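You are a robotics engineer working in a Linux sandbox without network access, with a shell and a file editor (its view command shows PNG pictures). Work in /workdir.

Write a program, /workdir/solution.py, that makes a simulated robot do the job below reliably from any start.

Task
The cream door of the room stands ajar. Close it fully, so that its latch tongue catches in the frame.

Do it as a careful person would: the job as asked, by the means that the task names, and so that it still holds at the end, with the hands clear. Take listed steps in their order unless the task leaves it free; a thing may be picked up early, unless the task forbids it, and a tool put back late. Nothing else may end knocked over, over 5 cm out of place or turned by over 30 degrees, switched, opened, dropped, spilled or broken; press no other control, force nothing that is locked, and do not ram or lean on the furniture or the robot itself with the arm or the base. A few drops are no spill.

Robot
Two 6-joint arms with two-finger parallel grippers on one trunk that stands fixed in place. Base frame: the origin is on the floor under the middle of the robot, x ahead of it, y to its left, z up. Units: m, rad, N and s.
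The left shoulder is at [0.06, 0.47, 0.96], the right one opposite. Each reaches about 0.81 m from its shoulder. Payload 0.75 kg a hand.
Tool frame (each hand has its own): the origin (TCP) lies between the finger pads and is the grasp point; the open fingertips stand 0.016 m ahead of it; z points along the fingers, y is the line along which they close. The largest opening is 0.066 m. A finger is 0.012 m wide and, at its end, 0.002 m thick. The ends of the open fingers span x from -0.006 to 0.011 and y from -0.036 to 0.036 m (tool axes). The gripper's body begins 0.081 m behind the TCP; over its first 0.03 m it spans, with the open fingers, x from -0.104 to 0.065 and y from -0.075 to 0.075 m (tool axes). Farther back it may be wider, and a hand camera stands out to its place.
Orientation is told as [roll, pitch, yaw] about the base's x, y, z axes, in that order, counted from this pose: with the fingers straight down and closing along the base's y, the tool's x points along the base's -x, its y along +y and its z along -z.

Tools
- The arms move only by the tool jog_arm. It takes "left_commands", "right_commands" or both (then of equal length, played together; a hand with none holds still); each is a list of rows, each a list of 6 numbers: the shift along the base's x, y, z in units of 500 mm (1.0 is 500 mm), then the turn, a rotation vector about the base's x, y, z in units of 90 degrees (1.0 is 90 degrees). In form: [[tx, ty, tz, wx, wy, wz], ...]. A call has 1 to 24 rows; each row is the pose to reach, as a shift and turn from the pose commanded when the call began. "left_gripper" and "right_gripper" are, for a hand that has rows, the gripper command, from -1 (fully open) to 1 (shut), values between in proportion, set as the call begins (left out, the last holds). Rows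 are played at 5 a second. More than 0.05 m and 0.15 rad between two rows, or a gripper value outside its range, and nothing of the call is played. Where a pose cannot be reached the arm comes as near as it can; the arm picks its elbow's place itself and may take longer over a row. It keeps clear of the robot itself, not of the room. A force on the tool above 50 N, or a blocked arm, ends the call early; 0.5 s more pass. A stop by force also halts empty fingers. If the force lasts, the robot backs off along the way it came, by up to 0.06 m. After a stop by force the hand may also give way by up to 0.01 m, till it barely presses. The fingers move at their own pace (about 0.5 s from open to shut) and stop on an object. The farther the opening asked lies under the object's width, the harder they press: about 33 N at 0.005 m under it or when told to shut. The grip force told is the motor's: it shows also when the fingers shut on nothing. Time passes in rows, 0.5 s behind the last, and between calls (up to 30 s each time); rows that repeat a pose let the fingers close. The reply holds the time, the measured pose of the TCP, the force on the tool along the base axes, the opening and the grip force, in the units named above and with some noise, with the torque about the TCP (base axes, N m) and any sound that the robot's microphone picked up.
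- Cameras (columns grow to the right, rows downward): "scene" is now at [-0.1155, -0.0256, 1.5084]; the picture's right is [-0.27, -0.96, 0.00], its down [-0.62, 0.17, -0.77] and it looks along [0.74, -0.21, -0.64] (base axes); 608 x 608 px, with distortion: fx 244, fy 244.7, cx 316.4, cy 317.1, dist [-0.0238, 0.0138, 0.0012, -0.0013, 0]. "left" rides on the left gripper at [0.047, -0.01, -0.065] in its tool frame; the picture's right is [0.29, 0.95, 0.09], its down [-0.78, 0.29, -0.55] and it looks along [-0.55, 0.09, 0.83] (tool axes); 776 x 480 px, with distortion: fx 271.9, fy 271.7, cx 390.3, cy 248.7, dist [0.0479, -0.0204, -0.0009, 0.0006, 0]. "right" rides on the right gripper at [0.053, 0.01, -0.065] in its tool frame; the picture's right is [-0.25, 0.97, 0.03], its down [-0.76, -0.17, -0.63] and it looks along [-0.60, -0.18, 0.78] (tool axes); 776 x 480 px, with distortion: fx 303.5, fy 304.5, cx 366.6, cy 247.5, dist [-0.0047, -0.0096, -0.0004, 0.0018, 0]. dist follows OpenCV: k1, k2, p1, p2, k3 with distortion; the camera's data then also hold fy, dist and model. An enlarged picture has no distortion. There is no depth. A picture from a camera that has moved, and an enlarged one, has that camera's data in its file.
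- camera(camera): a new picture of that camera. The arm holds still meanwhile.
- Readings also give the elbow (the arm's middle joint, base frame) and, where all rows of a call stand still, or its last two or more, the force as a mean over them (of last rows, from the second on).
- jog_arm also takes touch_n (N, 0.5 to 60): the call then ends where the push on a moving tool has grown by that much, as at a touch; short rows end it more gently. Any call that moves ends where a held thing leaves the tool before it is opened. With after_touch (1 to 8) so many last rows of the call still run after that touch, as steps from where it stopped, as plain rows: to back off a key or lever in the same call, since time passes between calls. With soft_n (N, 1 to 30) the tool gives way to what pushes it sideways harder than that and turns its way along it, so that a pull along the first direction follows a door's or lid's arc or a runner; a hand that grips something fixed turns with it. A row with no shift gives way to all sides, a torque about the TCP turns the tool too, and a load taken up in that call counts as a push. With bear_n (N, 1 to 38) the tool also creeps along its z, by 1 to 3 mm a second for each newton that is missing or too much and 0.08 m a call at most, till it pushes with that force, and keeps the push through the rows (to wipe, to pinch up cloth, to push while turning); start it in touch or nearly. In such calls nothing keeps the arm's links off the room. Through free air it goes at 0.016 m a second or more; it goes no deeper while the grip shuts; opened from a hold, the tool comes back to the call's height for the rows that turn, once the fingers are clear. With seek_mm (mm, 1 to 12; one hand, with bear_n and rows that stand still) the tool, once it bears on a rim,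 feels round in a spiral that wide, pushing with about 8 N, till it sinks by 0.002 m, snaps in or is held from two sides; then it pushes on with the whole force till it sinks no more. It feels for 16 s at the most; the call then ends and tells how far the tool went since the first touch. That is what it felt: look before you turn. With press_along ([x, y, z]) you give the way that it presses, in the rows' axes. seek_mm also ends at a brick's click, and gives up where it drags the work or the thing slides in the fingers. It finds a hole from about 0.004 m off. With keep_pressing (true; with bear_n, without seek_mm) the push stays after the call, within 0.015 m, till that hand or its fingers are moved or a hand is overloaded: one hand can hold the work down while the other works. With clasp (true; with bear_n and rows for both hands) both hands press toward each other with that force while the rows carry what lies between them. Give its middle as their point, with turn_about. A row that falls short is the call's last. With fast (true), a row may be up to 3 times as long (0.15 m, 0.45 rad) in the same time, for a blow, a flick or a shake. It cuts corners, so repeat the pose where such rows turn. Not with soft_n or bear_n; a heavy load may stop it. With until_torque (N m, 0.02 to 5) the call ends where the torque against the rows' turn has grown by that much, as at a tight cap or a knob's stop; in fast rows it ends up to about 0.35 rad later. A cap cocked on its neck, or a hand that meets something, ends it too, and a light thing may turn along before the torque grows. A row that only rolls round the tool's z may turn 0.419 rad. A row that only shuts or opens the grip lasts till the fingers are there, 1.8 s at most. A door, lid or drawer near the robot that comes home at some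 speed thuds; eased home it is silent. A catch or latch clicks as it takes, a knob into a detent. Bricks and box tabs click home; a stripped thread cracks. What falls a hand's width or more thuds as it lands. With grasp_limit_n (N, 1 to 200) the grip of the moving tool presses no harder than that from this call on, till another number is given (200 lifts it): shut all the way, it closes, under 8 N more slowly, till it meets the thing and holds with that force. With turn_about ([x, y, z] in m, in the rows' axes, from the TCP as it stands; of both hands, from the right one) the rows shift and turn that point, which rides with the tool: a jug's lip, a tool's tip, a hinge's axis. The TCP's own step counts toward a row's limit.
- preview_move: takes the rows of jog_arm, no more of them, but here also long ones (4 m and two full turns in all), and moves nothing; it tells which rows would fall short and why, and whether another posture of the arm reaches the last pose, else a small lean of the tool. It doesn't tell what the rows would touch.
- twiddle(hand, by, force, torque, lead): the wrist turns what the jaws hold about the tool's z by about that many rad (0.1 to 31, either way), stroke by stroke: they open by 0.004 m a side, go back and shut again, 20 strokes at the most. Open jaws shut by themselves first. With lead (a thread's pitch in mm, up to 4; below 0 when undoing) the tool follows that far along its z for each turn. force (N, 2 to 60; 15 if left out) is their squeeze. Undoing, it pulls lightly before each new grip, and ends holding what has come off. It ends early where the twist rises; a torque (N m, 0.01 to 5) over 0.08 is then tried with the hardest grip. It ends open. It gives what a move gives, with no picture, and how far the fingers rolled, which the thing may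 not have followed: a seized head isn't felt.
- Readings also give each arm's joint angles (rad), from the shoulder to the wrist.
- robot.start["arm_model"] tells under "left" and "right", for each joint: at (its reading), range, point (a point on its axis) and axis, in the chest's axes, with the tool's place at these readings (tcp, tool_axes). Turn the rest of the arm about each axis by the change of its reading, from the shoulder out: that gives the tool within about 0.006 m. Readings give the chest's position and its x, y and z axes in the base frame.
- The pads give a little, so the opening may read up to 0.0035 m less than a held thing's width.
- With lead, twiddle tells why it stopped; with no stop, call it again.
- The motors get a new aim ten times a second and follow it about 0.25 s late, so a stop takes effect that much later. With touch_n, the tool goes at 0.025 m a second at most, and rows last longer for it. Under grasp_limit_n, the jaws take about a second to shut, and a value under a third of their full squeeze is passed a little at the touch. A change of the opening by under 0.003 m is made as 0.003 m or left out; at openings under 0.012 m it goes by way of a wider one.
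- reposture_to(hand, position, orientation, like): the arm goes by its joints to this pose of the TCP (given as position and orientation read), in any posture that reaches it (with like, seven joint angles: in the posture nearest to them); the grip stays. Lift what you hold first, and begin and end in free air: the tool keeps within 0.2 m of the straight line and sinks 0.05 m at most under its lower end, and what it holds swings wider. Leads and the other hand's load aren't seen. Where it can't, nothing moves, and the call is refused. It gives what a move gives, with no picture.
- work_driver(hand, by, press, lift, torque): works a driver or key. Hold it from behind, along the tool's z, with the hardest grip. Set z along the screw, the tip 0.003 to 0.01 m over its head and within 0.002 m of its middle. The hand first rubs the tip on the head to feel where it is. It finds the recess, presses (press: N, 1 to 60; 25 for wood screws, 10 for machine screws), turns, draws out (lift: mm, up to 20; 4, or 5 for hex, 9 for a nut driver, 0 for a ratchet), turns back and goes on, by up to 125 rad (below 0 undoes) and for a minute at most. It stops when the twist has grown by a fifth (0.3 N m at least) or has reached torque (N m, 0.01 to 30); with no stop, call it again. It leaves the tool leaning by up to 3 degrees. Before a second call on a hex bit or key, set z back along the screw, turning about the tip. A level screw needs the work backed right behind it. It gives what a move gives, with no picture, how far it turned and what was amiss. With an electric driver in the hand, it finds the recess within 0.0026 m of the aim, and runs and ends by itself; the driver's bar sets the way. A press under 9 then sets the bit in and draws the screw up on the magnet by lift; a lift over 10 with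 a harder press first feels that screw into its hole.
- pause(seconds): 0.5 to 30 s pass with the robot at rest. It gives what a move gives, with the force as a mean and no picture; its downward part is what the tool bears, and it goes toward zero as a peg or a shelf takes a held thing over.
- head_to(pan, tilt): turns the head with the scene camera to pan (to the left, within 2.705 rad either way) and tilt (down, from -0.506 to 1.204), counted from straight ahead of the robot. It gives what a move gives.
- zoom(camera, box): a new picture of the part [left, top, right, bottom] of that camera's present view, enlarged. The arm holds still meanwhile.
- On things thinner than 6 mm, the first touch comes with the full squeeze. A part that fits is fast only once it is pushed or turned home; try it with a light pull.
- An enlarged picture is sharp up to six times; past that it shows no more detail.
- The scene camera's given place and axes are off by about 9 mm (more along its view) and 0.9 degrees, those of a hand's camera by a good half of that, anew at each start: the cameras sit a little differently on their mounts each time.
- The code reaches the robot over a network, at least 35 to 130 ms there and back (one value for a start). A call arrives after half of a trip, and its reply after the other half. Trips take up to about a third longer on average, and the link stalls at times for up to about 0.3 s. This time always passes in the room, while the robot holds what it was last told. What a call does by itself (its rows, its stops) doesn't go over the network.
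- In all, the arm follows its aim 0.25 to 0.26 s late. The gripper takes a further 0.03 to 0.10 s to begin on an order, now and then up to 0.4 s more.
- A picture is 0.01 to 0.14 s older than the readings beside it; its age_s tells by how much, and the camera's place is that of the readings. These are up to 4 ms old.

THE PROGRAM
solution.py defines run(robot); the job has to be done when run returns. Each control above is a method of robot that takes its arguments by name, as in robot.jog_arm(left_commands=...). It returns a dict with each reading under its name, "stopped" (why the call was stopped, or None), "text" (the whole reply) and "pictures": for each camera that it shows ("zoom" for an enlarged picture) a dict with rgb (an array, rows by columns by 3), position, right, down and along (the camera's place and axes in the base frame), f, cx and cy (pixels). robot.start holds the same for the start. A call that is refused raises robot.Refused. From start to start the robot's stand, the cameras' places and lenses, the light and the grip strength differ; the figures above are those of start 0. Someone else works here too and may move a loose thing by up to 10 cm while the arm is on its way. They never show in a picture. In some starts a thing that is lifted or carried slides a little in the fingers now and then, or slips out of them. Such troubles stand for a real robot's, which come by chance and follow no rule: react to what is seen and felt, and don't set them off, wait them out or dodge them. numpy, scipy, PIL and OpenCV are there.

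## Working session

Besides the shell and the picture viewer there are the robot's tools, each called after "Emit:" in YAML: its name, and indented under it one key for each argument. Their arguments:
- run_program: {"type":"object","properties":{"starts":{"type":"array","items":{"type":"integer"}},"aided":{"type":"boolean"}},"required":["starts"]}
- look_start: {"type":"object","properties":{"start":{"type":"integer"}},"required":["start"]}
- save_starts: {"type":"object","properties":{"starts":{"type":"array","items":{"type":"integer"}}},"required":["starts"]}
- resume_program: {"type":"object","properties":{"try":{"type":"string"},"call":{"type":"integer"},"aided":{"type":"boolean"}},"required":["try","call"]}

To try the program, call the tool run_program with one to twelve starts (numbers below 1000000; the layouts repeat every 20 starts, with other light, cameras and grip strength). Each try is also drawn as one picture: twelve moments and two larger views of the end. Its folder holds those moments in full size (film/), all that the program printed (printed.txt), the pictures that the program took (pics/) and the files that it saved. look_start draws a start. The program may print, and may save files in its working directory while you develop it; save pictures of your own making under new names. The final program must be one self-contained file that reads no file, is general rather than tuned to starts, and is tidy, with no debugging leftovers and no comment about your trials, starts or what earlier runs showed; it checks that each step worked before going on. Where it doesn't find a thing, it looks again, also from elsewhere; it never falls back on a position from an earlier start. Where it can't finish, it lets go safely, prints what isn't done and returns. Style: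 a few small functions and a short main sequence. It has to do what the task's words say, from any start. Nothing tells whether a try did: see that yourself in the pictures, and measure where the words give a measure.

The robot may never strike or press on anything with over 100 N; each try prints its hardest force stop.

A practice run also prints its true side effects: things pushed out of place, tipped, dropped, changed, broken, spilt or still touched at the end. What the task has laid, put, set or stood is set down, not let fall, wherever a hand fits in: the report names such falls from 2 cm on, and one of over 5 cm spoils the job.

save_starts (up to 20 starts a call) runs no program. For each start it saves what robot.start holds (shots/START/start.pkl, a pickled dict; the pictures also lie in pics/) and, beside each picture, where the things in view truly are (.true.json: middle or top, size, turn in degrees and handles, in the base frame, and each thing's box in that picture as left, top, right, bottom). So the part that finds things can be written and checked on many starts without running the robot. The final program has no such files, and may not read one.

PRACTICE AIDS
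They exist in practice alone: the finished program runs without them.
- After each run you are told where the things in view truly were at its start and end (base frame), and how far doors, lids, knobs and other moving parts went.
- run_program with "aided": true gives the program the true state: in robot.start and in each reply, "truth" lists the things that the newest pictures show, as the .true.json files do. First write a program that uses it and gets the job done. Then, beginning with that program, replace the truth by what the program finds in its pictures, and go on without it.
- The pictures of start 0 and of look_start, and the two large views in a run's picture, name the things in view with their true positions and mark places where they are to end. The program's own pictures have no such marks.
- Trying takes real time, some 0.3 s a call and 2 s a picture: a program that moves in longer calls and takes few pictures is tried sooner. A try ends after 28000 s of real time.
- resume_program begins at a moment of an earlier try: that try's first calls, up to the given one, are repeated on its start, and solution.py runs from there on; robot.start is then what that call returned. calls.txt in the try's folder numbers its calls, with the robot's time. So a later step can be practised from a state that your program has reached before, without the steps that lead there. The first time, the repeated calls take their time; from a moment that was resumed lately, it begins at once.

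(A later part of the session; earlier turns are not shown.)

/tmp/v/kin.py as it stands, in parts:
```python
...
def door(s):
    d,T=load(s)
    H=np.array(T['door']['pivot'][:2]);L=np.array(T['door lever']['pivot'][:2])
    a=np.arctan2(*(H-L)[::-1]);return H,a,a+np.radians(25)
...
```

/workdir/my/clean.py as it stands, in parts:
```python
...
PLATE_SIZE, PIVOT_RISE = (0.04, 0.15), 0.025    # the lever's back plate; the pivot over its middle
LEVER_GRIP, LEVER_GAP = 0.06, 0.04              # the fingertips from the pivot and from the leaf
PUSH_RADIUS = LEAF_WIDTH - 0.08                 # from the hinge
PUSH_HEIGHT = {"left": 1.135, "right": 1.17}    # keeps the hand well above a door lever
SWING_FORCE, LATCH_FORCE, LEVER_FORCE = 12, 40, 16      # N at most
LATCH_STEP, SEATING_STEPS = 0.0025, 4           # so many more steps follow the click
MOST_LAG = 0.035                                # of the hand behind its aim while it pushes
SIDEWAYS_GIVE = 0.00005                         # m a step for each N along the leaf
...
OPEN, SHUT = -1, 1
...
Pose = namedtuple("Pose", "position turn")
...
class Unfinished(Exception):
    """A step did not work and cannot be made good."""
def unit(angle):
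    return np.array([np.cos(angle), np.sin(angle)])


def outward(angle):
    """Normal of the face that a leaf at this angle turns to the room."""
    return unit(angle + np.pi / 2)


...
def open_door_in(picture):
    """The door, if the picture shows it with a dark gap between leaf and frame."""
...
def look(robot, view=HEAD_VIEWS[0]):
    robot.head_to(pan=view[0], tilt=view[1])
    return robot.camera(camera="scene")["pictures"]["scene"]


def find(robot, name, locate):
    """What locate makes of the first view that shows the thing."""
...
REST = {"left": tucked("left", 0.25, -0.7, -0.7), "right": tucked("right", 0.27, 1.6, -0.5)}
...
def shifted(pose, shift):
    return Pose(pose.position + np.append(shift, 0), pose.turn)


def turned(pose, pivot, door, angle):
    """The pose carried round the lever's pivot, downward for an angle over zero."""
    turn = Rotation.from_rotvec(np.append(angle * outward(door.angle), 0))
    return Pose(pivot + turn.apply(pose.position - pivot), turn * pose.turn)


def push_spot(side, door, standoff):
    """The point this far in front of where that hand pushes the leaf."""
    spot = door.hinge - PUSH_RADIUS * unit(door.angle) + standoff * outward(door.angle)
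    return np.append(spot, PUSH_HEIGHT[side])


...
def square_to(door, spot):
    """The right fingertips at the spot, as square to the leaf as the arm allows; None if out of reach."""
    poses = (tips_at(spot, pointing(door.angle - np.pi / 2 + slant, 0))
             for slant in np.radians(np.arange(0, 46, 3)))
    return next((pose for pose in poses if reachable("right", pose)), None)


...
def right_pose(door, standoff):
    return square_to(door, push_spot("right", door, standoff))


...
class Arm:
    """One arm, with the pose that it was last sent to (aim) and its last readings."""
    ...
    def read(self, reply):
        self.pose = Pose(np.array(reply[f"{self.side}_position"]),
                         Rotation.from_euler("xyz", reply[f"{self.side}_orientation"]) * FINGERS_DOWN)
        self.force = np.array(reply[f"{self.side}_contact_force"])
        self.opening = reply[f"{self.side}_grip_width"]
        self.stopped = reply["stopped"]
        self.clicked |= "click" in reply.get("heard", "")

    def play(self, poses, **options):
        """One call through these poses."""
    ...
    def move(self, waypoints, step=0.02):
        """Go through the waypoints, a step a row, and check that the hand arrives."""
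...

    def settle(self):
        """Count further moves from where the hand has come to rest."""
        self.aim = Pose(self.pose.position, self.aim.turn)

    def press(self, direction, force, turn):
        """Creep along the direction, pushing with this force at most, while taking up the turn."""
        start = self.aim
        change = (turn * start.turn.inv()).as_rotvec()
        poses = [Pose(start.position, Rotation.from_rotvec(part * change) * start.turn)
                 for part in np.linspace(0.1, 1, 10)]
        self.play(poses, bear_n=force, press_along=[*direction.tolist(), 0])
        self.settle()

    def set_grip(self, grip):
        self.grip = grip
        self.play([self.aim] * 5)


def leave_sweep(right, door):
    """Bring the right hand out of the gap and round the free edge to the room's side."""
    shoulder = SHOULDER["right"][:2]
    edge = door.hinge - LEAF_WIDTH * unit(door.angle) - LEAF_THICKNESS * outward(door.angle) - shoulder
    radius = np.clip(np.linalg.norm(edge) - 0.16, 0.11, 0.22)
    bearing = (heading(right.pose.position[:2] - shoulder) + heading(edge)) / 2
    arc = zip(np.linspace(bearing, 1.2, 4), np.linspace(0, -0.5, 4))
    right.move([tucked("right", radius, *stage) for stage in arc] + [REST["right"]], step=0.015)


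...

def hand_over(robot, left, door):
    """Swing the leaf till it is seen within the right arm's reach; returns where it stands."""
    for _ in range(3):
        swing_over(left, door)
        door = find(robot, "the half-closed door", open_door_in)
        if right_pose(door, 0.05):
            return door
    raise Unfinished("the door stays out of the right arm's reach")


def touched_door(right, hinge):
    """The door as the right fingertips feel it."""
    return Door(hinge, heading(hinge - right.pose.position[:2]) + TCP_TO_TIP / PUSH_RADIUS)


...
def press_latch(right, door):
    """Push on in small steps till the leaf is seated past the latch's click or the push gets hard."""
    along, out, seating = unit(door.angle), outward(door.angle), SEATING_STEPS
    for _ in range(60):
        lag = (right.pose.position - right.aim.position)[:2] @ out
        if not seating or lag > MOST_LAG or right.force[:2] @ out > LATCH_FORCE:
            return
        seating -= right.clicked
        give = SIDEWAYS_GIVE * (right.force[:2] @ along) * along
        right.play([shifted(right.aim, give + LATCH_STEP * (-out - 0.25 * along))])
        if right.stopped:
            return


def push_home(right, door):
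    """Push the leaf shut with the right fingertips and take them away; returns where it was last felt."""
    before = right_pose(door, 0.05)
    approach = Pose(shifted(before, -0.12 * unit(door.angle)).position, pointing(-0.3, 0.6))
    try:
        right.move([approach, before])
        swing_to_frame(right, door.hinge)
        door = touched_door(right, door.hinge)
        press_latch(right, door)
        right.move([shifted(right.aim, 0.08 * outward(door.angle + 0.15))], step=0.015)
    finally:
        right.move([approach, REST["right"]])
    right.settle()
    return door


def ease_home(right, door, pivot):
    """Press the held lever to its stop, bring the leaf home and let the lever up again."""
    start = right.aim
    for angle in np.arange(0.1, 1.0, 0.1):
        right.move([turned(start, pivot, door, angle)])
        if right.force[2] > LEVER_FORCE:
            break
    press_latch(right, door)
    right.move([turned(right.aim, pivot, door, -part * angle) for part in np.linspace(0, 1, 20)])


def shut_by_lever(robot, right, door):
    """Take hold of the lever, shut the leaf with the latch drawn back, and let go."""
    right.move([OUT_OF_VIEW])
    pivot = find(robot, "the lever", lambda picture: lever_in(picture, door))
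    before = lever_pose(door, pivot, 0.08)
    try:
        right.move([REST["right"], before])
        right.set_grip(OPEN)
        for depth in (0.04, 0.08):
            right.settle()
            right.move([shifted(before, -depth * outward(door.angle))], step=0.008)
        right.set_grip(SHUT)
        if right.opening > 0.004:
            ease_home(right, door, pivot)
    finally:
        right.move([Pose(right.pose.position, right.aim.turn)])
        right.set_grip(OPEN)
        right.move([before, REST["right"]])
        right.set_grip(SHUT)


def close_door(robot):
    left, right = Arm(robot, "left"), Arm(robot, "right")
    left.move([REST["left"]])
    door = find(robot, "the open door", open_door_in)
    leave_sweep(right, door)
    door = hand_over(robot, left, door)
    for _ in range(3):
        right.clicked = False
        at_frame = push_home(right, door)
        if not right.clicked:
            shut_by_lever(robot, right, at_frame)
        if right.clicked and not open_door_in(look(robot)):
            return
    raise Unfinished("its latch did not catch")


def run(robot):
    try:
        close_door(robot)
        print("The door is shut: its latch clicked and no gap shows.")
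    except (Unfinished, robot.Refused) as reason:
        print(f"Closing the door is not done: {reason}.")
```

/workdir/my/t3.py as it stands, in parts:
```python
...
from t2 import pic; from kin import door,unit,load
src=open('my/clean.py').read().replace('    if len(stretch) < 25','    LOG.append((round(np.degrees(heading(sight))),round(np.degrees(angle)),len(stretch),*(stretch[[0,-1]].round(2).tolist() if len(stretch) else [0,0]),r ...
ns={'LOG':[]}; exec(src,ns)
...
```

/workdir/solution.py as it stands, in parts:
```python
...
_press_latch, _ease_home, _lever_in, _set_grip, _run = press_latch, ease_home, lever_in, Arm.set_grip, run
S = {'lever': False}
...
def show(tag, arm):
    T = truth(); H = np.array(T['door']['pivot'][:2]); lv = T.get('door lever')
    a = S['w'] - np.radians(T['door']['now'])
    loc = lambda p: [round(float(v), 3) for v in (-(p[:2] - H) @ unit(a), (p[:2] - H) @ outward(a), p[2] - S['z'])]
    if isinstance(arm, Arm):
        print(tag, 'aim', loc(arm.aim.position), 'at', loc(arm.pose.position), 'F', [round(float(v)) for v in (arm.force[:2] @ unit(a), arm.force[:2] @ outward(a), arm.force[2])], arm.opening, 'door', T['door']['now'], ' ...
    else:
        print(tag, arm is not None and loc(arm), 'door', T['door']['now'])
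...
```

```bash
cd /workdir && python3 - <<'EOF'
s=open('my/clean.py').read()
def rep(a,b):
    global s
    assert s.count(a)==1,a
    s=s.replace(a,b)
def between(a,b,new):
    global s
    i=s.index(a); j=s.index(b,i); s=s[:i]+new+s[j:]
rep('np.arange(0, 46, 3)','np.arange(0, 61, 3)')
rep('= 12, 40, 16 ','= 12, 40, 30 ')
rep('''MOST_LAG =''','''LEVER_STEPS = 14                                # of 0.05 rad each, down to its stop
MOST_LAG =''')
between('def turned(','def push_spot','')
rep('''    def press(self, direction''','''    def relax(self):
        """Take the push off whatever the hand touches."""
        self.move([Pose(self.pose.position, self.aim.turn)])

    def nudge(self, pose, along):
        """A small step to the pose that gives way to any load along this direction."""
        self.play([shifted(pose, SIDEWAYS_GIVE * (self.force[:2] @ along) * along)])

    def press(self, direction''')
rep('''        give = SIDEWAYS_GIVE * (right.force[:2] @ along) * along
        right.play([shifted(right.aim, give + LATCH_STEP * (-out - 0.25 * along))])
''','''        right.nudge(shifted(right.aim, LATCH_STEP * (-out - 0.25 * along)), along)
''')
between('def ease_home(','def shut_by_lever','''def step_lever(right, door, way):
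    """Carry the held lever a step down (+1) or up (-1)."""
    shift = way * np.append(-0.0007 * unit(door.angle), -0.004)
    roll = Rotation.from_rotvec(way * np.append(0.05 * outward(door.angle), 0))
    right.nudge(Pose(right.aim.position + shift, roll * right.aim.turn), unit(door.angle))


def ease_home(right, door):
    """Press the held lever down, bring the leaf home and let the lever up again."""
    right.relax()
    steps = 0
    while steps < LEVER_STEPS and right.force[2] < LEVER_FORCE:
        step_lever(right, door, 1)
        steps += 1
    press_latch(right, door)
    for _ in range(steps):
        step_lever(right, door, -1)


''')
rep('ease_home(right, door, pivot)','ease_home(right, door)')
rep('''        right.move([Pose(right.pose.position, right.aim.turn)])
        right.set_grip(OPEN)''','''        right.relax()
        right.set_grip(OPEN)''')
open('my/clean.py','w').write(s)
d=open('my/dbg_lever.txt').read().replace('door, pivot)','door)')
open('my/dbg_lever.txt','w').write(d)
EOF
for e in "0 0" "0 0.04" "0 -0.04" "-0.03 0.02"; do echo $e; python3 my/fake.py $e | grep -E "^l park|not" | cut -c1-900; echo; done; cat my/clean.py my/dbg_lever.txt > solution.py
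```

```text
0 0
l park 0.050 (33) .. 0.411 (172) | lever 0.057 (10) .. 0.059 (12) | wall park 0.366 (33) .. 0.741 (12) | lD 0.570 (47) .. 0.588 (44) | lbend 0.159 (26) .. 0.233 (72) | r sweep 0.015 (52) .. 0.130 (70) | wall sweep 0.004 (32) .. 0.180 (58) | rD 0.479 (12) .. 0.585 (0) | rbend 2.020 (10) .. 2.122 (8) | l push 0.042 (50) .. 0.054 (32) | wall push 0.168 (13) .. 0.298 (12) | over 12.968 (7) .. 23.854 (12) | r home 0.040 (12) .. 0.061 (13) | tip 0.048 (10) .. 0.051 (19) | wall home 0.057 (10) .. 0.072 (13) | r lev 0.079 (10) .. 0.103 (13) | leverlev 0.009 (10) .. 0.033 (13) | wall lev 0.026 (19) .. 0.106 (58) | slant -1.441 (13) .. 12.870 (10) | rad 0.671 (13) .. 0.676 (10) | 

0 0.04
l park 0.050 (33) .. 0.411 (172) | lever 0.057 (10) .. 0.059 (32) | wall park 0.366 (33) .. 0.741 (12) | lD 0.542 (47) .. 0.588 (44) | lbend 0.159 (10) .. 0.193 (172) | r sweep 0.014 (52) .. 0.130 (70) | wall sweep 0.006 (32) .. 0.180 (58) | rD 0.493 (112) .. 0.594 (10) | rbend 2.028 (30) .. 2.127 (5) | l push 0.042 (50) .. 0.054 (112) | wall push 0.207 (38) .. 0.296 (12) | over 15.617 (38) .. 23.556 (12) | r home 0.021 (10) .. 0.059 (2) | tip 0.081 (47) .. 0.089 (17) | wall home 0.059 (10) .. 0.094 (13) | r lev 0.086 (10) .. 0.103 (13) | leverlev 0.016 (10) .. 0.033 (13) | wall lev 0.026 (59) .. 0.102 (18) | slant 0.757 (13) .. 12.540 (30) | rad 0.672 (38) .. 0.677 (10) | 

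0 -0.04
l park 0.050 (33) .. 0.411 (172) | lever 0.058 (9) .. 0.060 (32) | wall park 0.366 (33) .. 0.741 (12) | lD 0.456 (72) .. 0.588 (44) | lbend 0.160 (47) .. 1.796 (72) | r sweep 0.016 (52) .. 0.130 (70) | wall sweep 0.003 (32) .. 0.178 (38) | rD 0.472 (32) .. 0.585 (8) | rbend 2.019 (50) .. 2.130 (13) | l push 0.044 (30) .. 0.052 (13) | wall push 0.150 (7) .. 0.238 (9) | over 12.082 (7) .. 25.000 (12) | r home 0.039 (12) .. 0.062 (13) | tip 0.011 (12) .. 0.017 (36) | wall home 0.040 (10) .. 0.049 (19) | r lev 0.078 (10) .. 0.102 (19) | leverlev 0.008 (10) .. 0.033 (19) | wall lev 0.026 (59) .. 0.103 (38) | slant -4.037 (59) .. 12.782 (50) | rad 0.669 (59) .. 0.675 (10) | 

-0.03 0.02
l park 0.050 (33) .. 0.411 (172) | lever 0.058 (10) .. 0.059 (12) | wall park 0.366 (33) .. 0.741 (12) | lD 0.540 (47) .. 0.588 (44) | lbend 0.159 (42) .. 0.201 (172) | r sweep 0.015 (52) .. 0.130 (70) | wall sweep 0.005 (32) .. 0.181 (58) | rD 0.488 (112) .. 0.584 (7) | rbend 2.025 (10) .. 2.115 (112) | l push 0.044 (50) .. 0.055 (32) | wall push 0.194 (2) .. 0.296 (12) | over 15.560 (2) .. 23.788 (12) | r home 0.035 (132) .. 0.059 (42) | tip 0.076 (12) .. 0.083 (18) | wall home 0.053 (112) .. 0.063 (38) | r lev 0.086 (10) .. 0.103 (11) | leverlev 0.016 (10) .. 0.033 (11) | wall lev 0.026 (39) .. 0.101 (38) | slant 1.368 (51) .. 13.070 (10) | rad 0.673 (19) .. 0.677 (10) | 
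```

Emit:
run_program:
  starts: [50,7,13,32,30,19,70,1,2,4]
  aided: true

```text
start 50: the program ran to its end; ended at 129 s after 85 calls; force stops 0; side effects: none; picture: runs/016_start50/film.png
truly, at the start (base frame, m): door middle [0.782, 0.118, 1.003], turned to 25.0 degrees (shut 0.0, open 100.0); door lever middle [0.512, 0.017, 1.025], turned to -0.0 degrees (shut 0.0, open 40.0)
truly, at the end (base frame, m): door middle [0.883, -0.018, 1.003], turned to -0.0 degrees (shut 0.0, open 100.0)
truly, parts that move: door turns from 0 (shut) to 100 (open) degrees: 25 at the start, -0 to 25 on the way, -0 at the end; door lever turns from 0 (shut) to 40 (open) degrees: -0 at the start, -0 to 35.8 on the way, -0 at the end
pivot [0.693, -0.004, -0.013] door 1.5
held aim [0.641, 0.052, -0.013] at [0.638, 0.052, -0.013] F [20, 1, 4] 0.0207 door 1.5 lever 10.6 False 
down aim [0.656, 0.051, -0.069] at [0.654, 0.051, -0.047] F [-23, -1, 8] 0.0142 door 1.5 lever 35.7 False 
in aim [0.656, 0.041, -0.069] at [0.653, 0.051, -0.047] F [2, 8, 13] 0.0139 door -0.0 lever 35.4 True 
up aim [0.64, 0.041, -0.013] at [0.637, 0.051, 0.001] F [-11, 10, 9] 0.0143 door -0.0 lever -0.0 True 
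The door is shut: its latch clicked and no gap shows.

start 7: the program ran to its end; ended at 118 s after 83 calls; force stops 0; side effects: none; picture: runs/016_start7/film.png
truly, at the start (base frame, m): door middle [0.716, 0.137, 1.005], turned to 25.0 degrees (shut 0.0, open 100.0); door lever middle [0.451, 0.021, 1.026], turned to -0.0 degrees (shut 0.0, open 40.0)
truly, at the end (base frame, m): door middle [0.824, 0.007, 1.005], turned to 0.0 degrees (shut 0.0, open 100.0)
truly, parts that move: door turns from 0 (shut) to 100 (open) degrees: 25 at the start, 0 to 25 on the way, 0 at the end; door lever turns from 0 (shut) to 40 (open) degrees: -0 at the start, -0 to 33.2 on the way, -0 at the end
pivot [0.729, 0.005, 0.013] door 1.5
held aim [0.67, 0.059, 0.013] at [0.668, 0.058, 0.009] F [27, 3, 1] 0.0136 door 1.5 lever -0.0 False 
down aim [0.675, 0.06, -0.047] at [0.674, 0.057, -0.017] F [-7, -4, 7] 0.0138 door 1.4 lever 32.8 False 
in aim [0.675, 0.046, -0.047] at [0.674, 0.056, -0.018] F [18, 7, 11] 0.014 door -0.0 lever 33.2 True 
up aim [0.668, 0.046, 0.009] at [0.667, 0.057, 0.009] F [-10, 10, 0] 0.0136 door -0.0 lever -0.0 True 
The door is shut: its latch clicked and no gap shows.

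start 13: the program ran to its end; ended at 113 s after 79 calls; force stops 0; side effects: none; picture: runs/016_start13/film.png
truly, at the start (base frame, m): door middle [0.668, 0.085, 1.006], turned to 25.0 degrees (shut 0.0, open 100.0); door lever middle [0.403, -0.029, 1.028], turned to -0.0 degrees (shut 0.0, open 40.0)
truly, at the end (base frame, m): door middle [0.775, -0.047, 1.006], turned to -0.0 degrees (shut 0.0, open 100.0)
truly, parts that move: door turns from 0 (shut) to 100 (open) degrees: 25 at the start, -0 to 25 on the way, -0 at the end; door lever turns from 0 (shut) to 40 (open) degrees: -0 at the start, -0 to 36.9 on the way, -0 at the end
pivot [0.704, 0.009, 0.014] door 1.5
held aim [0.644, 0.066, 0.014] at [0.642, 0.065, 0.014] F [16, 2, 0] 0.014 door 1.5 lever 4.9 False 
down aim [0.647, 0.066, -0.042] at [0.652, 0.064, -0.018] F [1, 1, 7] 0.0129 door 1.4 lever 34.8 False 
in aim [0.649, 0.059, -0.042] at [0.652, 0.063, -0.02] F [10, 7, 7] 0.0129 door -0.0 lever 36.9 True 
up aim [0.642, 0.059, 0.014] at [0.642, 0.064, 0.019] F [-1, 6, -1] 0.0129 door -0.0 lever 0.3 True 
The door is shut: its latch clicked and no gap shows.

start 32: the program ran to its end; ended at 126 s after 82 calls; force stops 0; side effects: none; picture: runs/016_start32/film.png
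truly, at the start (base frame, m): door middle [0.59, -0.152, 0.996], turned to 25.0 degrees (shut 0.0, open 100.0); door lever middle [0.31, -0.222, 1.018], turned to -0.0 degrees (shut 0.0, open 40.0)
truly, at the end (base frame, m): door middle [0.675, -0.299, 0.996], turned to -0.0 degrees (shut 0.0, open 100.0)
truly, parts that move: door turns from 0 (shut) to 100 (open) degrees: 25 at the start, -0 to 25 on the way, -0 at the end; door lever turns from 0 (shut) to 40 (open) degrees: -0 at the start, -0 to 20.8 on the way, -0 at the end
pivot [0.711, -0.008, -0.014] door 1.5
held aim [0.653, 0.049, -0.014] at [0.651, 0.049, -0.009] F [1, -1, 8] 0.017 door 1.5 lever 4.0 False 
down aim [0.658, 0.05, -0.049] at [0.656, 0.048, -0.029] F [-4, 3, 30] 0.0133 door 1.4 lever 18.7 False 
in aim [0.666, 0.026, -0.049] at [0.654, 0.042, -0.033] F [1, 32, 21] 0.0126 door -0.0 lever 20.8 True 
up aim [0.659, 0.026, -0.009] at [0.648, 0.04, -0.005] F [0, 22, 7] 0.0129 door -0.0 lever -0.0 True 
The door is shut: its latch clicked and no gap shows.

start 30: the program ran to its end; ended at 129 s after 84 calls; force stops 0; side effects: none; picture: runs/016_start30/film.png
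truly, at the start (base frame, m): door middle [0.782, 0.118, 1.003], turned to 25.0 degrees (shut 0.0, open 100.0); door lever middle [0.512, 0.017, 1.025], turned to -0.0 degrees (shut 0.0, open 40.0)
truly, at the end (base frame, m): door middle [0.883, -0.018, 1.003], turned to 0.0 degrees (shut 0.0, open 100.0)
truly, parts that move: door turns from 0 (shut) to 100 (open) degrees: 25 at the start, -0 to 25 on the way, 0 at the end; door lever turns from 0 (shut) to 40 (open) degrees: -0 at the start, -0 to 29.5 on the way, -0 at the end
pivot [0.73, -0.002, 0.023] door 1.5
held aim [0.674, 0.052, 0.023] at [0.671, 0.052, 0.004] F [15, 1, 0] 0.0124 door 1.5 lever -0.0 False 
down aim [0.68, 0.051, -0.052] at [0.677, 0.052, -0.021] F [-1, -1, 10] 0.0139 door 1.6 lever 29.3 False 
in aim [0.679, 0.043, -0.052] at [0.677, 0.052, -0.021] F [-2, 6, 12] 0.0143 door -0.0 lever 29.5 True 
up aim [0.67, 0.042, 0.004] at [0.67, 0.051, 0.003] F [-36, 10, 1] 0.0118 door -0.0 lever 0.9 True 
The door is shut: its latch clicked and no gap shows.

start 19: the program ran to its end; ended at 120 s after 81 calls; force stops 0; side effects: none; picture: runs/016_start19/film.png
truly, at the start (base frame, m): door middle [0.693, -0.043, 0.999], turned to 25.0 degrees (shut 0.0, open 100.0); door lever middle [0.412, -0.109, 1.021], turned to -0.0 degrees (shut 0.0, open 40.0)
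truly, at the end (base frame, m): door middle [0.776, -0.191, 0.999], turned to -0.0 degrees (shut 0.0, open 100.0)
truly, parts that move: door turns from 0 (shut) to 100 (open) degrees: 25 at the start, -0 to 25 on the way, -0 at the end; door lever turns from 0 (shut) to 40 (open) degrees: -0 at the start, -0 to 27.8 on the way, -0 at the end
pivot [0.719, 0.004, 0.001] door 1.5
held aim [0.659, 0.06, 0.001] at [0.657, 0.059, 0.004] F [4, 0, 0] 0.0133 door 1.5 lever -0.0 False 
down aim [0.663, 0.06, -0.052] at [0.661, 0.059, -0.024] F [3, 1, 13] 0.0153 door 1.4 lever 26.7 False 
in aim [0.664, 0.054, -0.052] at [0.661, 0.058, -0.025] F [11, 7, 13] 0.0156 door -0.0 lever 27.8 True 
up aim [0.656, 0.053, 0.004] at [0.655, 0.058, 0.004] F [-1, 6, -2] 0.0135 door -0.0 lever -0.0 True 
The door is shut: its latch clicked and no gap shows.

start 70: the program ran to its end; ended at 125 s after 84 calls; force stops 0; side effects: none; picture: runs/016_start70/film.png
truly, at the start (base frame, m): door middle [0.782, 0.118, 1.003], turned to 25.0 degrees (shut 0.0, open 100.0); door lever middle [0.512, 0.017, 1.025], turned to -0.0 degrees (shut 0.0, open 40.0)
truly, at the end (base frame, m): door middle [0.883, -0.018, 1.003], turned to -0.0 degrees (shut 0.0, open 100.0)
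truly, parts that move: door turns from 0 (shut) to 100 (open) degrees: 25 at the start, -0 to 25 on the way, -0 at the end; door lever turns from 0 (shut) to 40 (open) degrees: -0 at the start, -0 to 29.2 on the way, -0 at the end
pivot [0.708, -0.005, -0.003] door 1.6
held aim [0.654, 0.049, -0.003] at [0.652, 0.049, 0.003] F [11, 1, 6] 0.0133 door 1.7 lever -0.0 False 
down aim [0.665, 0.046, -0.053] at [0.66, 0.048, -0.029] F [-15, -3, 7] 0.0126 door 1.9 lever 28.4 False 
in aim [0.665, 0.041, -0.053] at [0.66, 0.048, -0.03] F [12, 5, 11] 0.0122 door -0.0 lever 29.2 True 
up aim [0.652, 0.04, 0.003] at [0.651, 0.047, 0.003] F [-1, 6, 4] 0.0129 door -0.0 lever -0.0 True 
The door is shut: its latch clicked and no gap shows.

start 1: the program ran to its end; ended at 116 s after 81 calls; force stops 0; side effects: none; picture: runs/016_start1/film.png
truly, at the start (base frame, m): door middle [0.693, 0.0, 1.004], turned to 25.0 degrees (shut 0.0, open 100.0); door lever middle [0.417, -0.084, 1.025], turned to -0.0 degrees (shut 0.0, open 40.0)
truly, at the end (base frame, m): door middle [0.786, -0.143, 1.004], turned to 0.0 degrees (shut 0.0, open 100.0)
truly, parts that move: door turns from 0 (shut) to 100 (open) degrees: 25 at the start, 0 to 25 on the way, 0 at the end; door lever turns from 0 (shut) to 40 (open) degrees: -0 at the start, -0 to 31.6 on the way, -0 at the end
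pivot [0.72, 0.003, 0.013] door 1.8
held aim [0.66, 0.059, 0.013] at [0.659, 0.059, 0.012] F [10, 1, 1] 0.0138 door 1.8 lever 0.1 False 
down aim [0.663, 0.059, -0.044] at [0.663, 0.058, -0.012] F [0, 0, 14] 0.0172 door 1.8 lever 26.3 False 
in aim [0.663, 0.055, -0.044] at [0.664, 0.058, -0.017] F [14, 4, 12] 0.0153 door -0.0 lever 31.6 True 
up aim [0.654, 0.055, 0.012] at [0.656, 0.057, 0.008] F [-4, 5, 0] 0.0122 door -0.0 lever 3.7 True 
The door is shut: its latch clicked and no gap shows.

start 2: the program ran to its end; ended at 115 s after 79 calls; force stops 0; side effects: none; picture: runs/016_start2/film.png
truly, at the start (base frame, m): door middle [0.656, 0.012, 1.006], turned to 25.0 degrees (shut 0.0, open 100.0); door lever middle [0.383, -0.079, 1.027], turned to -0.0 degrees (shut 0.0, open 40.0)
truly, at the end (base frame, m): door middle [0.753, -0.128, 1.006], turned to -0.0 degrees (shut 0.0, open 100.0)
truly, parts that move: door turns from 0 (shut) to 100 (open) degrees: 25 at the start, -0 to 25 on the way, -0 at the end; door lever turns from 0 (shut) to 40 (open) degrees: -0 at the start, -0 to 38.2 on the way, -0 at the end
pivot [0.729, -0.001, 0.012] door 1.5
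held aim [0.668, 0.054, 0.012] at [0.666, 0.053, -0.003] F [19, 3, 0] 0.0135 door 1.5 lever -0.0 False 
down aim [0.674, 0.055, -0.059] at [0.674, 0.053, -0.038] F [-8, 3, 17] 0.0132 door 1.4 lever 35.3 False 
in aim [0.677, 0.051, -0.059] at [0.676, 0.053, -0.041] F [6, 7, 14] 0.013 door -0.0 lever 38.2 True 
up aim [0.667, 0.051, -0.003] at [0.665, 0.053, -0.007] F [-4, 2, 1] 0.013 door -0.0 lever 3.8 True 
The door is shut: its latch clicked and no gap shows.

start 4: the program ran to its end; ended at 115 s after 82 calls; force stops 0; side effects: none; picture: runs/016_start4/film.png
truly, at the start (base frame, m): door middle [0.687, -0.011, 1.005], turned to 25.0 degrees (shut 0.0, open 100.0); door lever middle [0.409, -0.091, 1.027], turned to -0.0 degrees (shut 0.0, open 40.0)
truly, at the end (base frame, m): door middle [0.777, -0.154, 1.005], turned to 0.0 degrees (shut 0.0, open 100.0)
truly, parts that move: door turns from 0 (shut) to 100 (open) degrees: 25 at the start, -0 to 25 on the way, 0 at the end; door lever turns from 0 (shut) to 40 (open) degrees: -0 at the start, -0 to 40 on the way, -0 at the end
pivot [0.729, 0.009, 0.011] door 2.0
held aim [0.667, 0.063, 0.011] at [0.663, 0.063, 0.008] F [13, 5, 0] 0.0099 door 2.0 lever 4.0 False 
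down aim [0.669, 0.064, -0.048] at [0.671, 0.061, -0.019] F [0, 2, 16] 0.0096 door 1.9 lever 39.3 False 
in aim [0.672, 0.059, -0.048] at [0.671, 0.061, -0.02] F [14, 8, 17] 0.0096 door -0.0 lever 40.0 True 
up aim [0.663, 0.058, 0.008] at [0.662, 0.061, 0.007] F [-5, 3, 0] 0.0096 door -0.0 lever 5.0 True 
The door is shut: its latch clicked and no gap shows.
```

```bash
cd /workdir && python3 - <<'EOF'
s=open('my/clean.py').read()
def rep(a,b):
    global s
    assert s.count(a)==1,a
    s=s.replace(a,b)
def between(a,b,new):
    global s
    i=s.index(a); j=s.index(b,i); s=s[:i]+new+s[j:]
rep('unit(door.angle), -0.004)','unit(door.angle), -0.0045)')
rep('= 0.06, 0.04  ','= 0.06, 0.045 ')
rep('''        door = touched_door(right, door.hinge)
        press_latch(right, door)
''','''        press_latch(right, touched_door(right, door.hinge))
        door = touched_door(right, door.hinge)
''')
between('def hand_over(','def touched_door','''def hand_over(robot, left, door):
    """Swing the leaf till it is seen within the right arm's reach; returns where it stands."""
    for _ in range(3):
        retried(swing_over, left, door)
        door = find(robot, "the half-closed door", open_door_in)
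        if right_pose(door, 0.05):
            return door
    raise Unfinished("the door stays out of the right arm's reach")


''')
rep('''def leave_sweep(''','''def retried(step, *arguments):
    """Do the step, with up to two more goes if it fails."""
    for _ in range(2):
        try:
            return step(*arguments)
        except Unfinished as reason:
            print(f"Trying again: {reason}.")
    return step(*arguments)


def leave_sweep(''')
between('def close_door(','def run(','''def latch(robot, right, door):
    """Bring the leaf home; it counts as latched when the latch has clicked and no gap shows."""
    at_frame = push_home(right, door)
    if not right.clicked:
        shut_by_lever(robot, right, at_frame)
    if not right.clicked or open_door_in(look(robot)):
        right.clicked = False
        raise Unfinished("the latch did not catch")


def close_door(robot):
    left, right = Arm(robot, "left"), Arm(robot, "right")
    retried(left.move, [REST["left"]])
    door = find(robot, "the open door", open_door_in)
    retried(leave_sweep, right, door)
    door = hand_over(robot, left, door)
    retried(latch, robot, right, door)


''')
open('my/clean.py','w').write(s)
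EOF
python3 my/fake.py | grep -E "^l park|not|Trying" | cut -c1-300; cp my/clean.py solution.py
```

```text
l park 0.050 (33) .. 0.411 (172) | lever 0.057 (10) .. 0.059 (12) | wall park 0.366 (33) .. 0.741 (12) | lD 0.570 (47) .. 0.588 (44) | lbend 0.159 (26) .. 0.233 (72) | r sweep 0.015 (52) .. 0.130 (70) | wall sweep 0.004 (32) .. 0.180 (58) | rD 0.479 (12) .. 0.585 (0) | rbend 2.023 (10) .. 2.127 (8) 
```

Emit:
run_program:
  starts: [30,32,172,50,205,206,208,209,211,214,215,216]

```text
start 30: the program ran to its end; ended at 140 s after 94 calls; force stops 0; side effects: none; picture: runs/017_start30/film.png
truly, at the start (base frame, m): door middle [0.782, 0.118, 1.003], turned to 25.0 degrees (shut 0.0, open 100.0); door lever middle [0.512, 0.017, 1.025], turned to -0.0 degrees (shut 0.0, open 40.0)
truly, at the end (base frame, m): door middle [0.883, -0.018, 1.003], turned to 0.0 degrees (shut 0.0, open 100.0)
truly, parts that move: door turns from 0 (shut) to 100 (open) degrees: 25 at the start, -0 to 25 on the way, 0 at the end; door lever turns from 0 (shut) to 40 (open) degrees: -0 at the start, -0 to 31.1 on the way, -0 at the end
The door is shut: its latch clicked and no gap shows.

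start 32: the program ran to its end; ended at 74 s after 36 calls; force stops 0; side effects: none; picture: runs/017_start32/film.png
truly, at the start (base frame, m): door middle [0.59, -0.152, 0.996], turned to 25.0 degrees (shut 0.0, open 100.0); door lever middle [0.31, -0.222, 1.018], turned to -0.0 degrees (shut 0.0, open 40.0)
truly, at the end (base frame, m): door middle [0.675, -0.299, 0.996], turned to -0.0 degrees (shut 0.0, open 100.0)
truly, parts that move: door turns from 0 (shut) to 100 (open) degrees: 25 at the start, -0 to 25 on the way, -0 at the end; door lever turns from 0 (shut) to 40 (open) degrees: -0 at the start, -0 to -0 on the way, -0 at the end
The door is shut: its latch clicked and no gap shows.

start 172: the program ran to its end; ended at 74 s after 35 calls; force stops 0; side effects: none; picture: runs/017_start172/film.png
truly, at the start (base frame, m): door middle [0.59, -0.152, 0.996], turned to 25.0 degrees (shut 0.0, open 100.0); door lever middle [0.31, -0.222, 1.018], turned to -0.0 degrees (shut 0.0, open 40.0)
truly, at the end (base frame, m): door middle [0.675, -0.299, 0.996], turned to -0.0 degrees (shut 0.0, open 100.0)
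truly, parts that move: door turns from 0 (shut) to 100 (open) degrees: 25 at the start, -0 to 25 on the way, -0 at the end; door lever turns from 0 (shut) to 40 (open) degrees: -0 at the start, -0 to -0 on the way, -0 at the end
The door is shut: its latch clicked and no gap shows.

start 50: the program ran to its end; ended at 142 s after 95 calls; force stops 0; side effects: none; picture: runs/017_start50/film.png
truly, at the start (base frame, m): door middle [0.782, 0.118, 1.003], turned to 25.0 degrees (shut 0.0, open 100.0); door lever middle [0.512, 0.017, 1.025], turned to -0.0 degrees (shut 0.0, open 40.0)
truly, at the end (base frame, m): door middle [0.883, -0.018, 1.003], turned to 0.0 degrees (shut 0.0, open 100.0)
truly, parts that move: door turns from 0 (shut) to 100 (open) degrees: 25 at the start, 0 to 25 on the way, 0 at the end; door lever turns from 0 (shut) to 40 (open) degrees: -0 at the start, -0 to 39.6 on the way, -0 at the end
The door is shut: its latch clicked and no gap shows.

start 205: the program ran to its end; ended at 364 s after 281 calls; force stops 0; side effects: none; picture: runs/017_start205/film.png
truly, at the start (base frame, m): door middle [0.707, 0.111, 0.994], turned to 25.0 degrees (shut 0.0, open 100.0); door lever middle [0.439, 0.002, 1.015], turned to -0.0 degrees (shut 0.0, open 40.0)
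truly, at the end (base frame, m): door middle [0.799, -0.011, 0.994], turned to 2.4 degrees (shut 0.0, open 100.0)
truly, parts that move: door turns from 0 (shut) to 100 (open) degrees: 25 at the start, 0.8 to 25 on the way, 2.4 at the end; door lever turns from 0 (shut) to 40 (open) degrees: -0 at the start, -0 to 25.8 on the way, -0 at the end
Trying again: the latch did not catch.
Trying again: the latch did not catch.
Closing the door is not done: the latch did not catch.

start 206: the program ran to its end; ended at 128 s after 85 calls; force stops 0; side effects: none; picture: runs/017_start206/film.png
truly, at the start (base frame, m): door middle [0.706, 0.107, 1.0], turned to 25.0 degrees (shut 0.0, open 100.0); door lever middle [0.438, -0.002, 1.022], turned to -0.0 degrees (shut 0.0, open 40.0)
truly, at the end (base frame, m): door middle [0.81, -0.027, 1.0], turned to 0.0 degrees (shut 0.0, open 100.0)
truly, parts that move: door turns from 0 (shut) to 100 (open) degrees: 25 at the start, -0 to 25 on the way, 0 at the end; door lever turns from 0 (shut) to 40 (open) degrees: -0 at the start, -0 to 37 on the way, -0 at the end
The door is shut: its latch clicked and no gap shows.

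start 208: the program ran to its end; ended at 67 s after 35 calls; force stops 0; side effects: none; picture: runs/017_start208/film.png
truly, at the start (base frame, m): door middle [0.701, 0.112, 1.006], turned to 25.0 degrees (shut 0.0, open 100.0); door lever middle [0.438, -0.006, 1.028], turned to -0.0 degrees (shut 0.0, open 40.0)
truly, at the end (base frame, m): door middle [0.811, -0.018, 1.006], turned to -0.0 degrees (shut 0.0, open 100.0)
truly, parts that move: door turns from 0 (shut) to 100 (open) degrees: 25 at the start, 0 to 25 on the way, -0 at the end; door lever turns from 0 (shut) to 40 (open) degrees: -0 at the start, -0 to -0 on the way, -0 at the end
The door is shut: its latch clicked and no gap shows.

start 209: the program ran to its end; ended at 75 s after 39 calls; force stops 0; side effects: none; picture: runs/017_start209/film.png
truly, at the start (base frame, m): door middle [0.713, -0.036, 1.005], turned to 25.0 degrees (shut 0.0, open 100.0); door lever middle [0.433, -0.104, 1.027], turned to -0.0 degrees (shut 0.0, open 40.0)
truly, at the end (base frame, m): door middle [0.797, -0.184, 1.005], turned to -0.0 degrees (shut 0.0, open 100.0)
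truly, parts that move: door turns from 0 (shut) to 100 (open) degrees: 25 at the start, -0 to 25 on the way, -0 at the end; door lever turns from 0 (shut) to 40 (open) degrees: -0 at the start, -0 to -0 on the way, -0 at the end
The door is shut: its latch clicked and no gap shows.

start 211: the program ran to its end; ended at 75 s after 36 calls; force stops 0; side effects: none; picture: runs/017_start211/film.png
truly, at the start (base frame, m): door middle [0.686, -0.016, 1.002], turned to 25.0 degrees (shut 0.0, open 100.0); door lever middle [0.412, -0.108, 1.024], turned to -0.0 degrees (shut 0.0, open 40.0)
truly, at the end (base frame, m): door middle [0.782, -0.156, 1.002], turned to -0.0 degrees (shut 0.0, open 100.0)
truly, parts that move: door turns from 0 (shut) to 100 (open) degrees: 25 at the start, -0 to 25 on the way, -0 at the end; door lever turns from 0 (shut) to 40 (open) degrees: -0 at the start, -0 to -0 on the way, -0 at the end
The door is shut: its latch clicked and no gap shows.

start 214: the program ran to its end; ended at 70 s after 39 calls; force stops 0; side effects: none; picture: runs/017_start214/film.png
truly, at the start (base frame, m): door middle [0.711, 0.066, 0.994], turned to 25.0 degrees (shut 0.0, open 100.0); door lever middle [0.442, -0.038, 1.016], turned to -0.0 degrees (shut 0.0, open 40.0)
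truly, at the end (base frame, m): door middle [0.814, -0.069, 0.994], turned to -0.0 degrees (shut 0.0, open 100.0)
truly, parts that move: door turns from 0 (shut) to 100 (open) degrees: 25 at the start, 0 to 25 on the way, -0 at the end; door lever turns from 0 (shut) to 40 (open) degrees: -0 at the start, -0 to 1.3 on the way, -0 at the end
The door is shut: its latch clicked and no gap shows.

start 215: the program ran to its end; ended at 67 s after 33 calls; force stops 0; side effects: none; picture: runs/017_start215/film.png
truly, at the start (base frame, m): door middle [0.748, 0.035, 1.005], turned to 25.0 degrees (shut 0.0, open 100.0); door lever middle [0.472, -0.052, 1.026], turned to -0.0 degrees (shut 0.0, open 40.0)
truly, at the end (base frame, m): door middle [0.841, -0.107, 1.005], turned to -0.0 degrees (shut 0.0, open 100.0)
truly, parts that move: door turns from 0 (shut) to 100 (open) degrees: 25 at the start, 0 to 25 on the way, -0 at the end; door lever turns from 0 (shut) to 40 (open) degrees: -0 at the start, -0 to -0 on the way, -0 at the end
The door is shut: its latch clicked and no gap shows.

start 216: the program ran to its end; ended at 133 s after 94 calls; force stops 0; side effects: none; picture: runs/017_start216/film.png
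truly, at the start (base frame, m): door middle [0.702, 0.111, 0.991], turned to 25.0 degrees (shut 0.0, open 100.0); door lever middle [0.442, -0.013, 1.012], turned to -0.0 degrees (shut 0.0, open 40.0)
truly, at the end (base frame, m): door middle [0.815, -0.016, 0.991], turned to -0.0 degrees (shut 0.0, open 100.0)
truly, parts that move: door turns from 0 (shut) to 100 (open) degrees: 25 at the start, -0 to 25 on the way, -0 at the end; door lever turns from 0 (shut) to 40 (open) degrees: -0 at the start, -0 to 35.5 on the way, -0 at the end
The door is shut: its latch clicked and no gap shows.
```

```bash
cd /workdir && python3 - <<'EOF'
d=open('my/dbg_lever.txt').read()
d=d.replace("""    if S['lever']:
        show('down', right); _press_latch(right, door); show('in', right)""","""    show('down', right); _press_latch(right, door); show('in', right)""")
d+='''
_step_lever = step_lever
def step_lever(right, door, way):
    _step_lever(right, door, way)
    S['n'] = S.get('n', 0) + 1
    if way > 0 and S['n'] % 2 == 0: show(' step', right)
def retried(step, *a): return step(*a)
_play = Arm.play
def play(self, poses, **o):
    _play(self, poses, **o)
    if not S['lever'] and len(poses) > 1: show('  ' + self.side[0] + str(len(poses)), self)
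Arm.play = play
'''
open('my/dbg_all.txt','w').write(d)
EOF
cat my/clean.py my/dbg_all.txt > solution.py
```

```text
(no output)
```

Emit:
run_program:
  starts: [205,214]
  aided: true

```text
start 205: the program ran to its end; ended at 146 s after 144 calls; force stops 0; side effects: none; picture: runs/018_start205/film.png
truly, at the start (base frame, m): door middle [0.707, 0.111, 0.994], turned to 25.0 degrees (shut 0.0, open 100.0); door lever middle [0.439, 0.002, 1.015], turned to -0.0 degrees (shut 0.0, open 40.0)
truly, at the end (base frame, m): door middle [0.797, -0.01, 0.994], turned to 2.8 degrees (shut 0.0, open 100.0)
truly, parts that move: door turns from 0 (shut) to 100 (open) degrees: 25 at the start, 0.8 to 25 on the way, 2.8 at the end; door lever turns from 0 (shut) to 40 (open) degrees: -0 at the start, -0 to 24.6 on the way, -0 at the end
 0.0 door 2.1 lever None False 
  r6 aim [1.114, 0.27, 0.115] at [1.115, 0.271, 0.118] F [7, 7, 8] 0.0 door 2.1 lever None False 
pivot [0.701, -0.01, 0.0] door 2.1
  r24 aim [0.776, 0.211, 0.037] at [0.782, 0.212, 0.035] F [-22, -9, -3] 0.0 door 2.1 lever -0.0 False 
  r8 aim [0.646, 0.132, 0.0] at [0.651, 0.13, -0.004] F [-29, -6, 1] 0.0 door 2.1 lever -0.0 False 
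  r5 aim [0.646, 0.132, 0.0] at [0.649, 0.13, -0.004] F [-22, -6, 1] 0.066 door 2.1 lever -0.0 False 
  r5 aim [0.645, 0.092, 0.0] at [0.645, 0.093, -0.014] F [25, 6, -2] 0.066 door 2.1 lever -0.0 False 
  r6 aim [0.645, 0.052, 0.0] at [0.644, 0.052, -0.007] F [31, 4, -5] 0.066 door 2.1 lever -0.0 False 
  r5 aim [0.645, 0.052, 0.0] at [0.644, 0.051, 0.004] F [10, 3, 0] 0.014 door 2.1 lever -0.0 False 
held aim [0.645, 0.052, 0.0] at [0.644, 0.051, 0.004] F [10, 3, 0] 0.014 door 2.1 lever -0.0 False 
 step aim [0.645, 0.051, -0.005] at [0.644, 0.051, 0.005] F [24, 3, 2] 0.0126 door 2.1 lever -0.0 False 
 step aim [0.645, 0.051, -0.014] at [0.645, 0.051, 0.005] F [11, 2, 5] 0.0124 door 2.1 lever 0.1 False 
 step aim [0.645, 0.051, -0.023] at [0.645, 0.051, 0.001] F [13, 2, 6] 0.0124 door 2.1 lever 3.0 False 
 step aim [0.647, 0.051, -0.032] at [0.645, 0.051, -0.004] F [19, -1, 8] 0.0124 door 2.1 lever 7.4 False 
 step aim [0.648, 0.051, -0.041] at [0.646, 0.051, -0.011] F [-11, -4, 7] 0.0124 door 2.1 lever 13.1 False 
 step aim [0.649, 0.051, -0.05] at [0.648, 0.05, -0.018] F [0, -2, 7] 0.0124 door 2.1 lever 18.3 False 
 step aim [0.651, 0.051, -0.059] at [0.65, 0.05, -0.024] F [-17, -2, 8] 0.0124 door 2.1 lever 23.5 False 
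down aim [0.651, 0.051, -0.059] at [0.65, 0.05, -0.024] F [-17, -2, 8] 0.0124 door 2.1 lever 23.5 False 
in aim [0.653, 0.008, -0.059] at [0.645, 0.044, -0.029] F [11, 23, 11] 0.0116 door 0.8 lever 24.1 False 
up aim [0.646, 0.008, 0.004] at [0.637, 0.043, 0.003] F [-6, 21, -1] 0.0116 door 0.8 lever -0.0 False 
  r2 aim [0.637, 0.039, 0.003] at [0.638, 0.042, 0.003] F [-33, 2, -5] 0.012 door 1.1 lever -0.0 False 
  r5 aim [0.638, 0.02, 0.003] at [0.639, 0.019, 0.011] F [-23, -2, -1] 0.0658 door 2.8 lever -0.0 False 
  r24 aim [0.941, 0.299, 0.083] at [0.936, 0.298, 0.097] F [17, 9, 10] 0.0658 door 2.8 lever -0.0 False 
  r7 aim [1.055, 0.367, 0.115] at [1.052, 0.365, 0.133] F [11, 8, 12] 0.0658 door 2.8 lever None False 
  r5 aim [1.055, 0.367, 0.115] at [1.053, 0.366, 0.132] F [10, 10, 12] 0.0 door 2.8 lever None False 
Closing the door is not done: the latch did not catch.

start 214: the program ran to its end; ended at 72 s after 56 calls; force stops 0; side effects: none; picture: runs/018_start214/film.png
truly, at the start (base frame, m): door middle [0.711, 0.066, 0.994], turned to 25.0 degrees (shut 0.0, open 100.0); door lever middle [0.442, -0.038, 1.016], turned to -0.0 degrees (shut 0.0, open 40.0)
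truly, at the end (base frame, m): door middle [0.814, -0.069, 0.994], turned to -0.0 degrees (shut 0.0, open 100.0)
truly, parts that move: door turns from 0 (shut) to 100 (open) degrees: 25 at the start, -0 to 25 on the way, -0 at the end; door lever turns from 0 (shut) to 40 (open) degrees: -0 at the start, -0 to -0 on the way, -0 at the end
  l13 aim [0.731, 0.372, 0.115] at [0.729, 0.369, 0.117] F [5, -11, 8] 0.0 door 25.0 lever -0.0 False 
  r24 aim [1.067, -0.087, 0.115] at [1.069, -0.089, 0.119] F [-4, -11, -9] 0.0 door 25.0 lever -0.0 False 
  r5 aim [1.103, -0.029, 0.115] at [1.104, -0.032, 0.118] F [-3, -12, -10] 0.0 door 25.0 lever -0.0 False 
  l14 aim [0.691, 0.11, 0.125] at [0.691, 0.114, 0.133] F [1, -1, 8] 0.0 door 25.0 lever -0.0 False 
  l24 aim [0.69, 0.011, 0.125] at [0.688, 0.013, 0.122] F [-3, 24, -8] 0.0 door 18.5 lever -0.0 False 
  l5 aim [0.69, 0.012, 0.125] at [0.688, 0.013, 0.121] F [-2, 30, -10] 0.0 door 15.5 lever -0.0 False 
  l24 aim [0.66, 0.469, 0.116] at [0.659, 0.466, 0.114] F [0, 0, -9] 0.0 door 15.5 lever None False 
  r22 aim [0.699, 0.059, 0.155] at [0.699, 0.062, 0.152] F [-23, -17, -6] 0.0 door 15.5 lever -0.0 False 
  r10 aim [0.697, 0.074, 0.155] at [0.696, 0.034, 0.137] F [24, 15, 2] 0.0 door 14.3 lever -0.0 False 
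  r10 aim [0.691, 0.083, 0.137] at [0.698, 0.033, 0.146] F [-11, -5, -5] 0.0 door 10.2 lever -0.0 False 
  r10 aim [0.693, 0.083, 0.146] at [0.699, 0.033, 0.147] F [-5, 1, -3] 0.0 door 6.1 lever -0.0 False 
  r10 aim [0.695, 0.083, 0.147] at [0.702, 0.032, 0.153] F [-22, 0, -4] 0.0 door 2.0 lever -0.0 False 
  r10 aim [0.701, 0.039, 0.153] at [0.7, 0.031, 0.152] F [10, 15, 7] 0.0 door 1.4 lever -0.0 False 
down aim [0.7, 0.031, 0.152] at [0.7, 0.031, 0.152] F [10, 15, 7] 0.0 door 1.4 lever -0.0 False 
in aim [0.708, 0.008, 0.152] at [0.699, 0.031, 0.152] F [17, 9, 6] 0.0 door -0.0 lever -0.0 True 
  r6 aim [0.717, 0.088, 0.152] at [0.702, 0.099, 0.142] F [21, 1, 1] 0.0 door -0.0 lever -0.0 True 
  r24 aim [0.996, 0.429, 0.118] at [0.988, 0.444, 0.124] F [11, 10, 10] 0.0 door -0.0 lever None True 
The door is shut: its latch clicked and no gap shows.
```

```bash
cd /workdir && python3 - <<'EOF'
s=open('my/clean.py').read()
def rep(a,b):
    global s
    assert s.count(a)==1,a
    s=s.replace(a,b)
rep('LEVER_STEPS = 14                                # of 0.05 rad each, down to its stop','LEVER_STEPS = 20                                # at most, down to its stop')
rep('MOST_LAG = 0.035','MOST_LAG = 0.045')
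rep('= 12, 40, 30 ','= 12, 40, 25 ')
rep('''    def settle(self):''','''    def strained(self, direction, force):
        """Whether the hand is pushed this way with more than the force, or far off its aim."""
        return self.force @ direction > force or (self.pose.position - self.aim.position) @ direction > MOST_LAG

    def settle(self):''')
rep('''        lag = (right.pose.position - right.aim.position)[:2] @ out
        if not seating or lag > MOST_LAG or right.force[:2] @ out > LATCH_FORCE:''','''        if not seating or right.strained([*out, 0], LATCH_FORCE):''')
rep('right.force[2] < LEVER_FORCE:','not right.strained([0, 0, 1], LEVER_FORCE):')
open('my/clean.py','w').write(s)
EOF
cat my/clean.py my/dbg_lever.txt > solution.py; grep -E "^(down|in)" runs/018_start205/printed.txt
```

```text
down aim [0.691, 0.016, 0.153] at [0.691, 0.016, 0.153] F [-5, 15, 2] 0.0 door 1.5 lever -0.0 False 
in aim [0.694, -0.019, 0.153] at [0.678, 0.016, 0.151] F [7, 31, 5] 0.0 door 1.3 lever -0.0 False 
down aim [0.651, 0.051, -0.059] at [0.65, 0.05, -0.024] F [-17, -2, 8] 0.0124 door 2.1 lever 23.5 False 
in aim [0.653, 0.008, -0.059] at [0.645, 0.044, -0.029] F [11, 23, 11] 0.0116 door 0.8 lever 24.1 False 
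```

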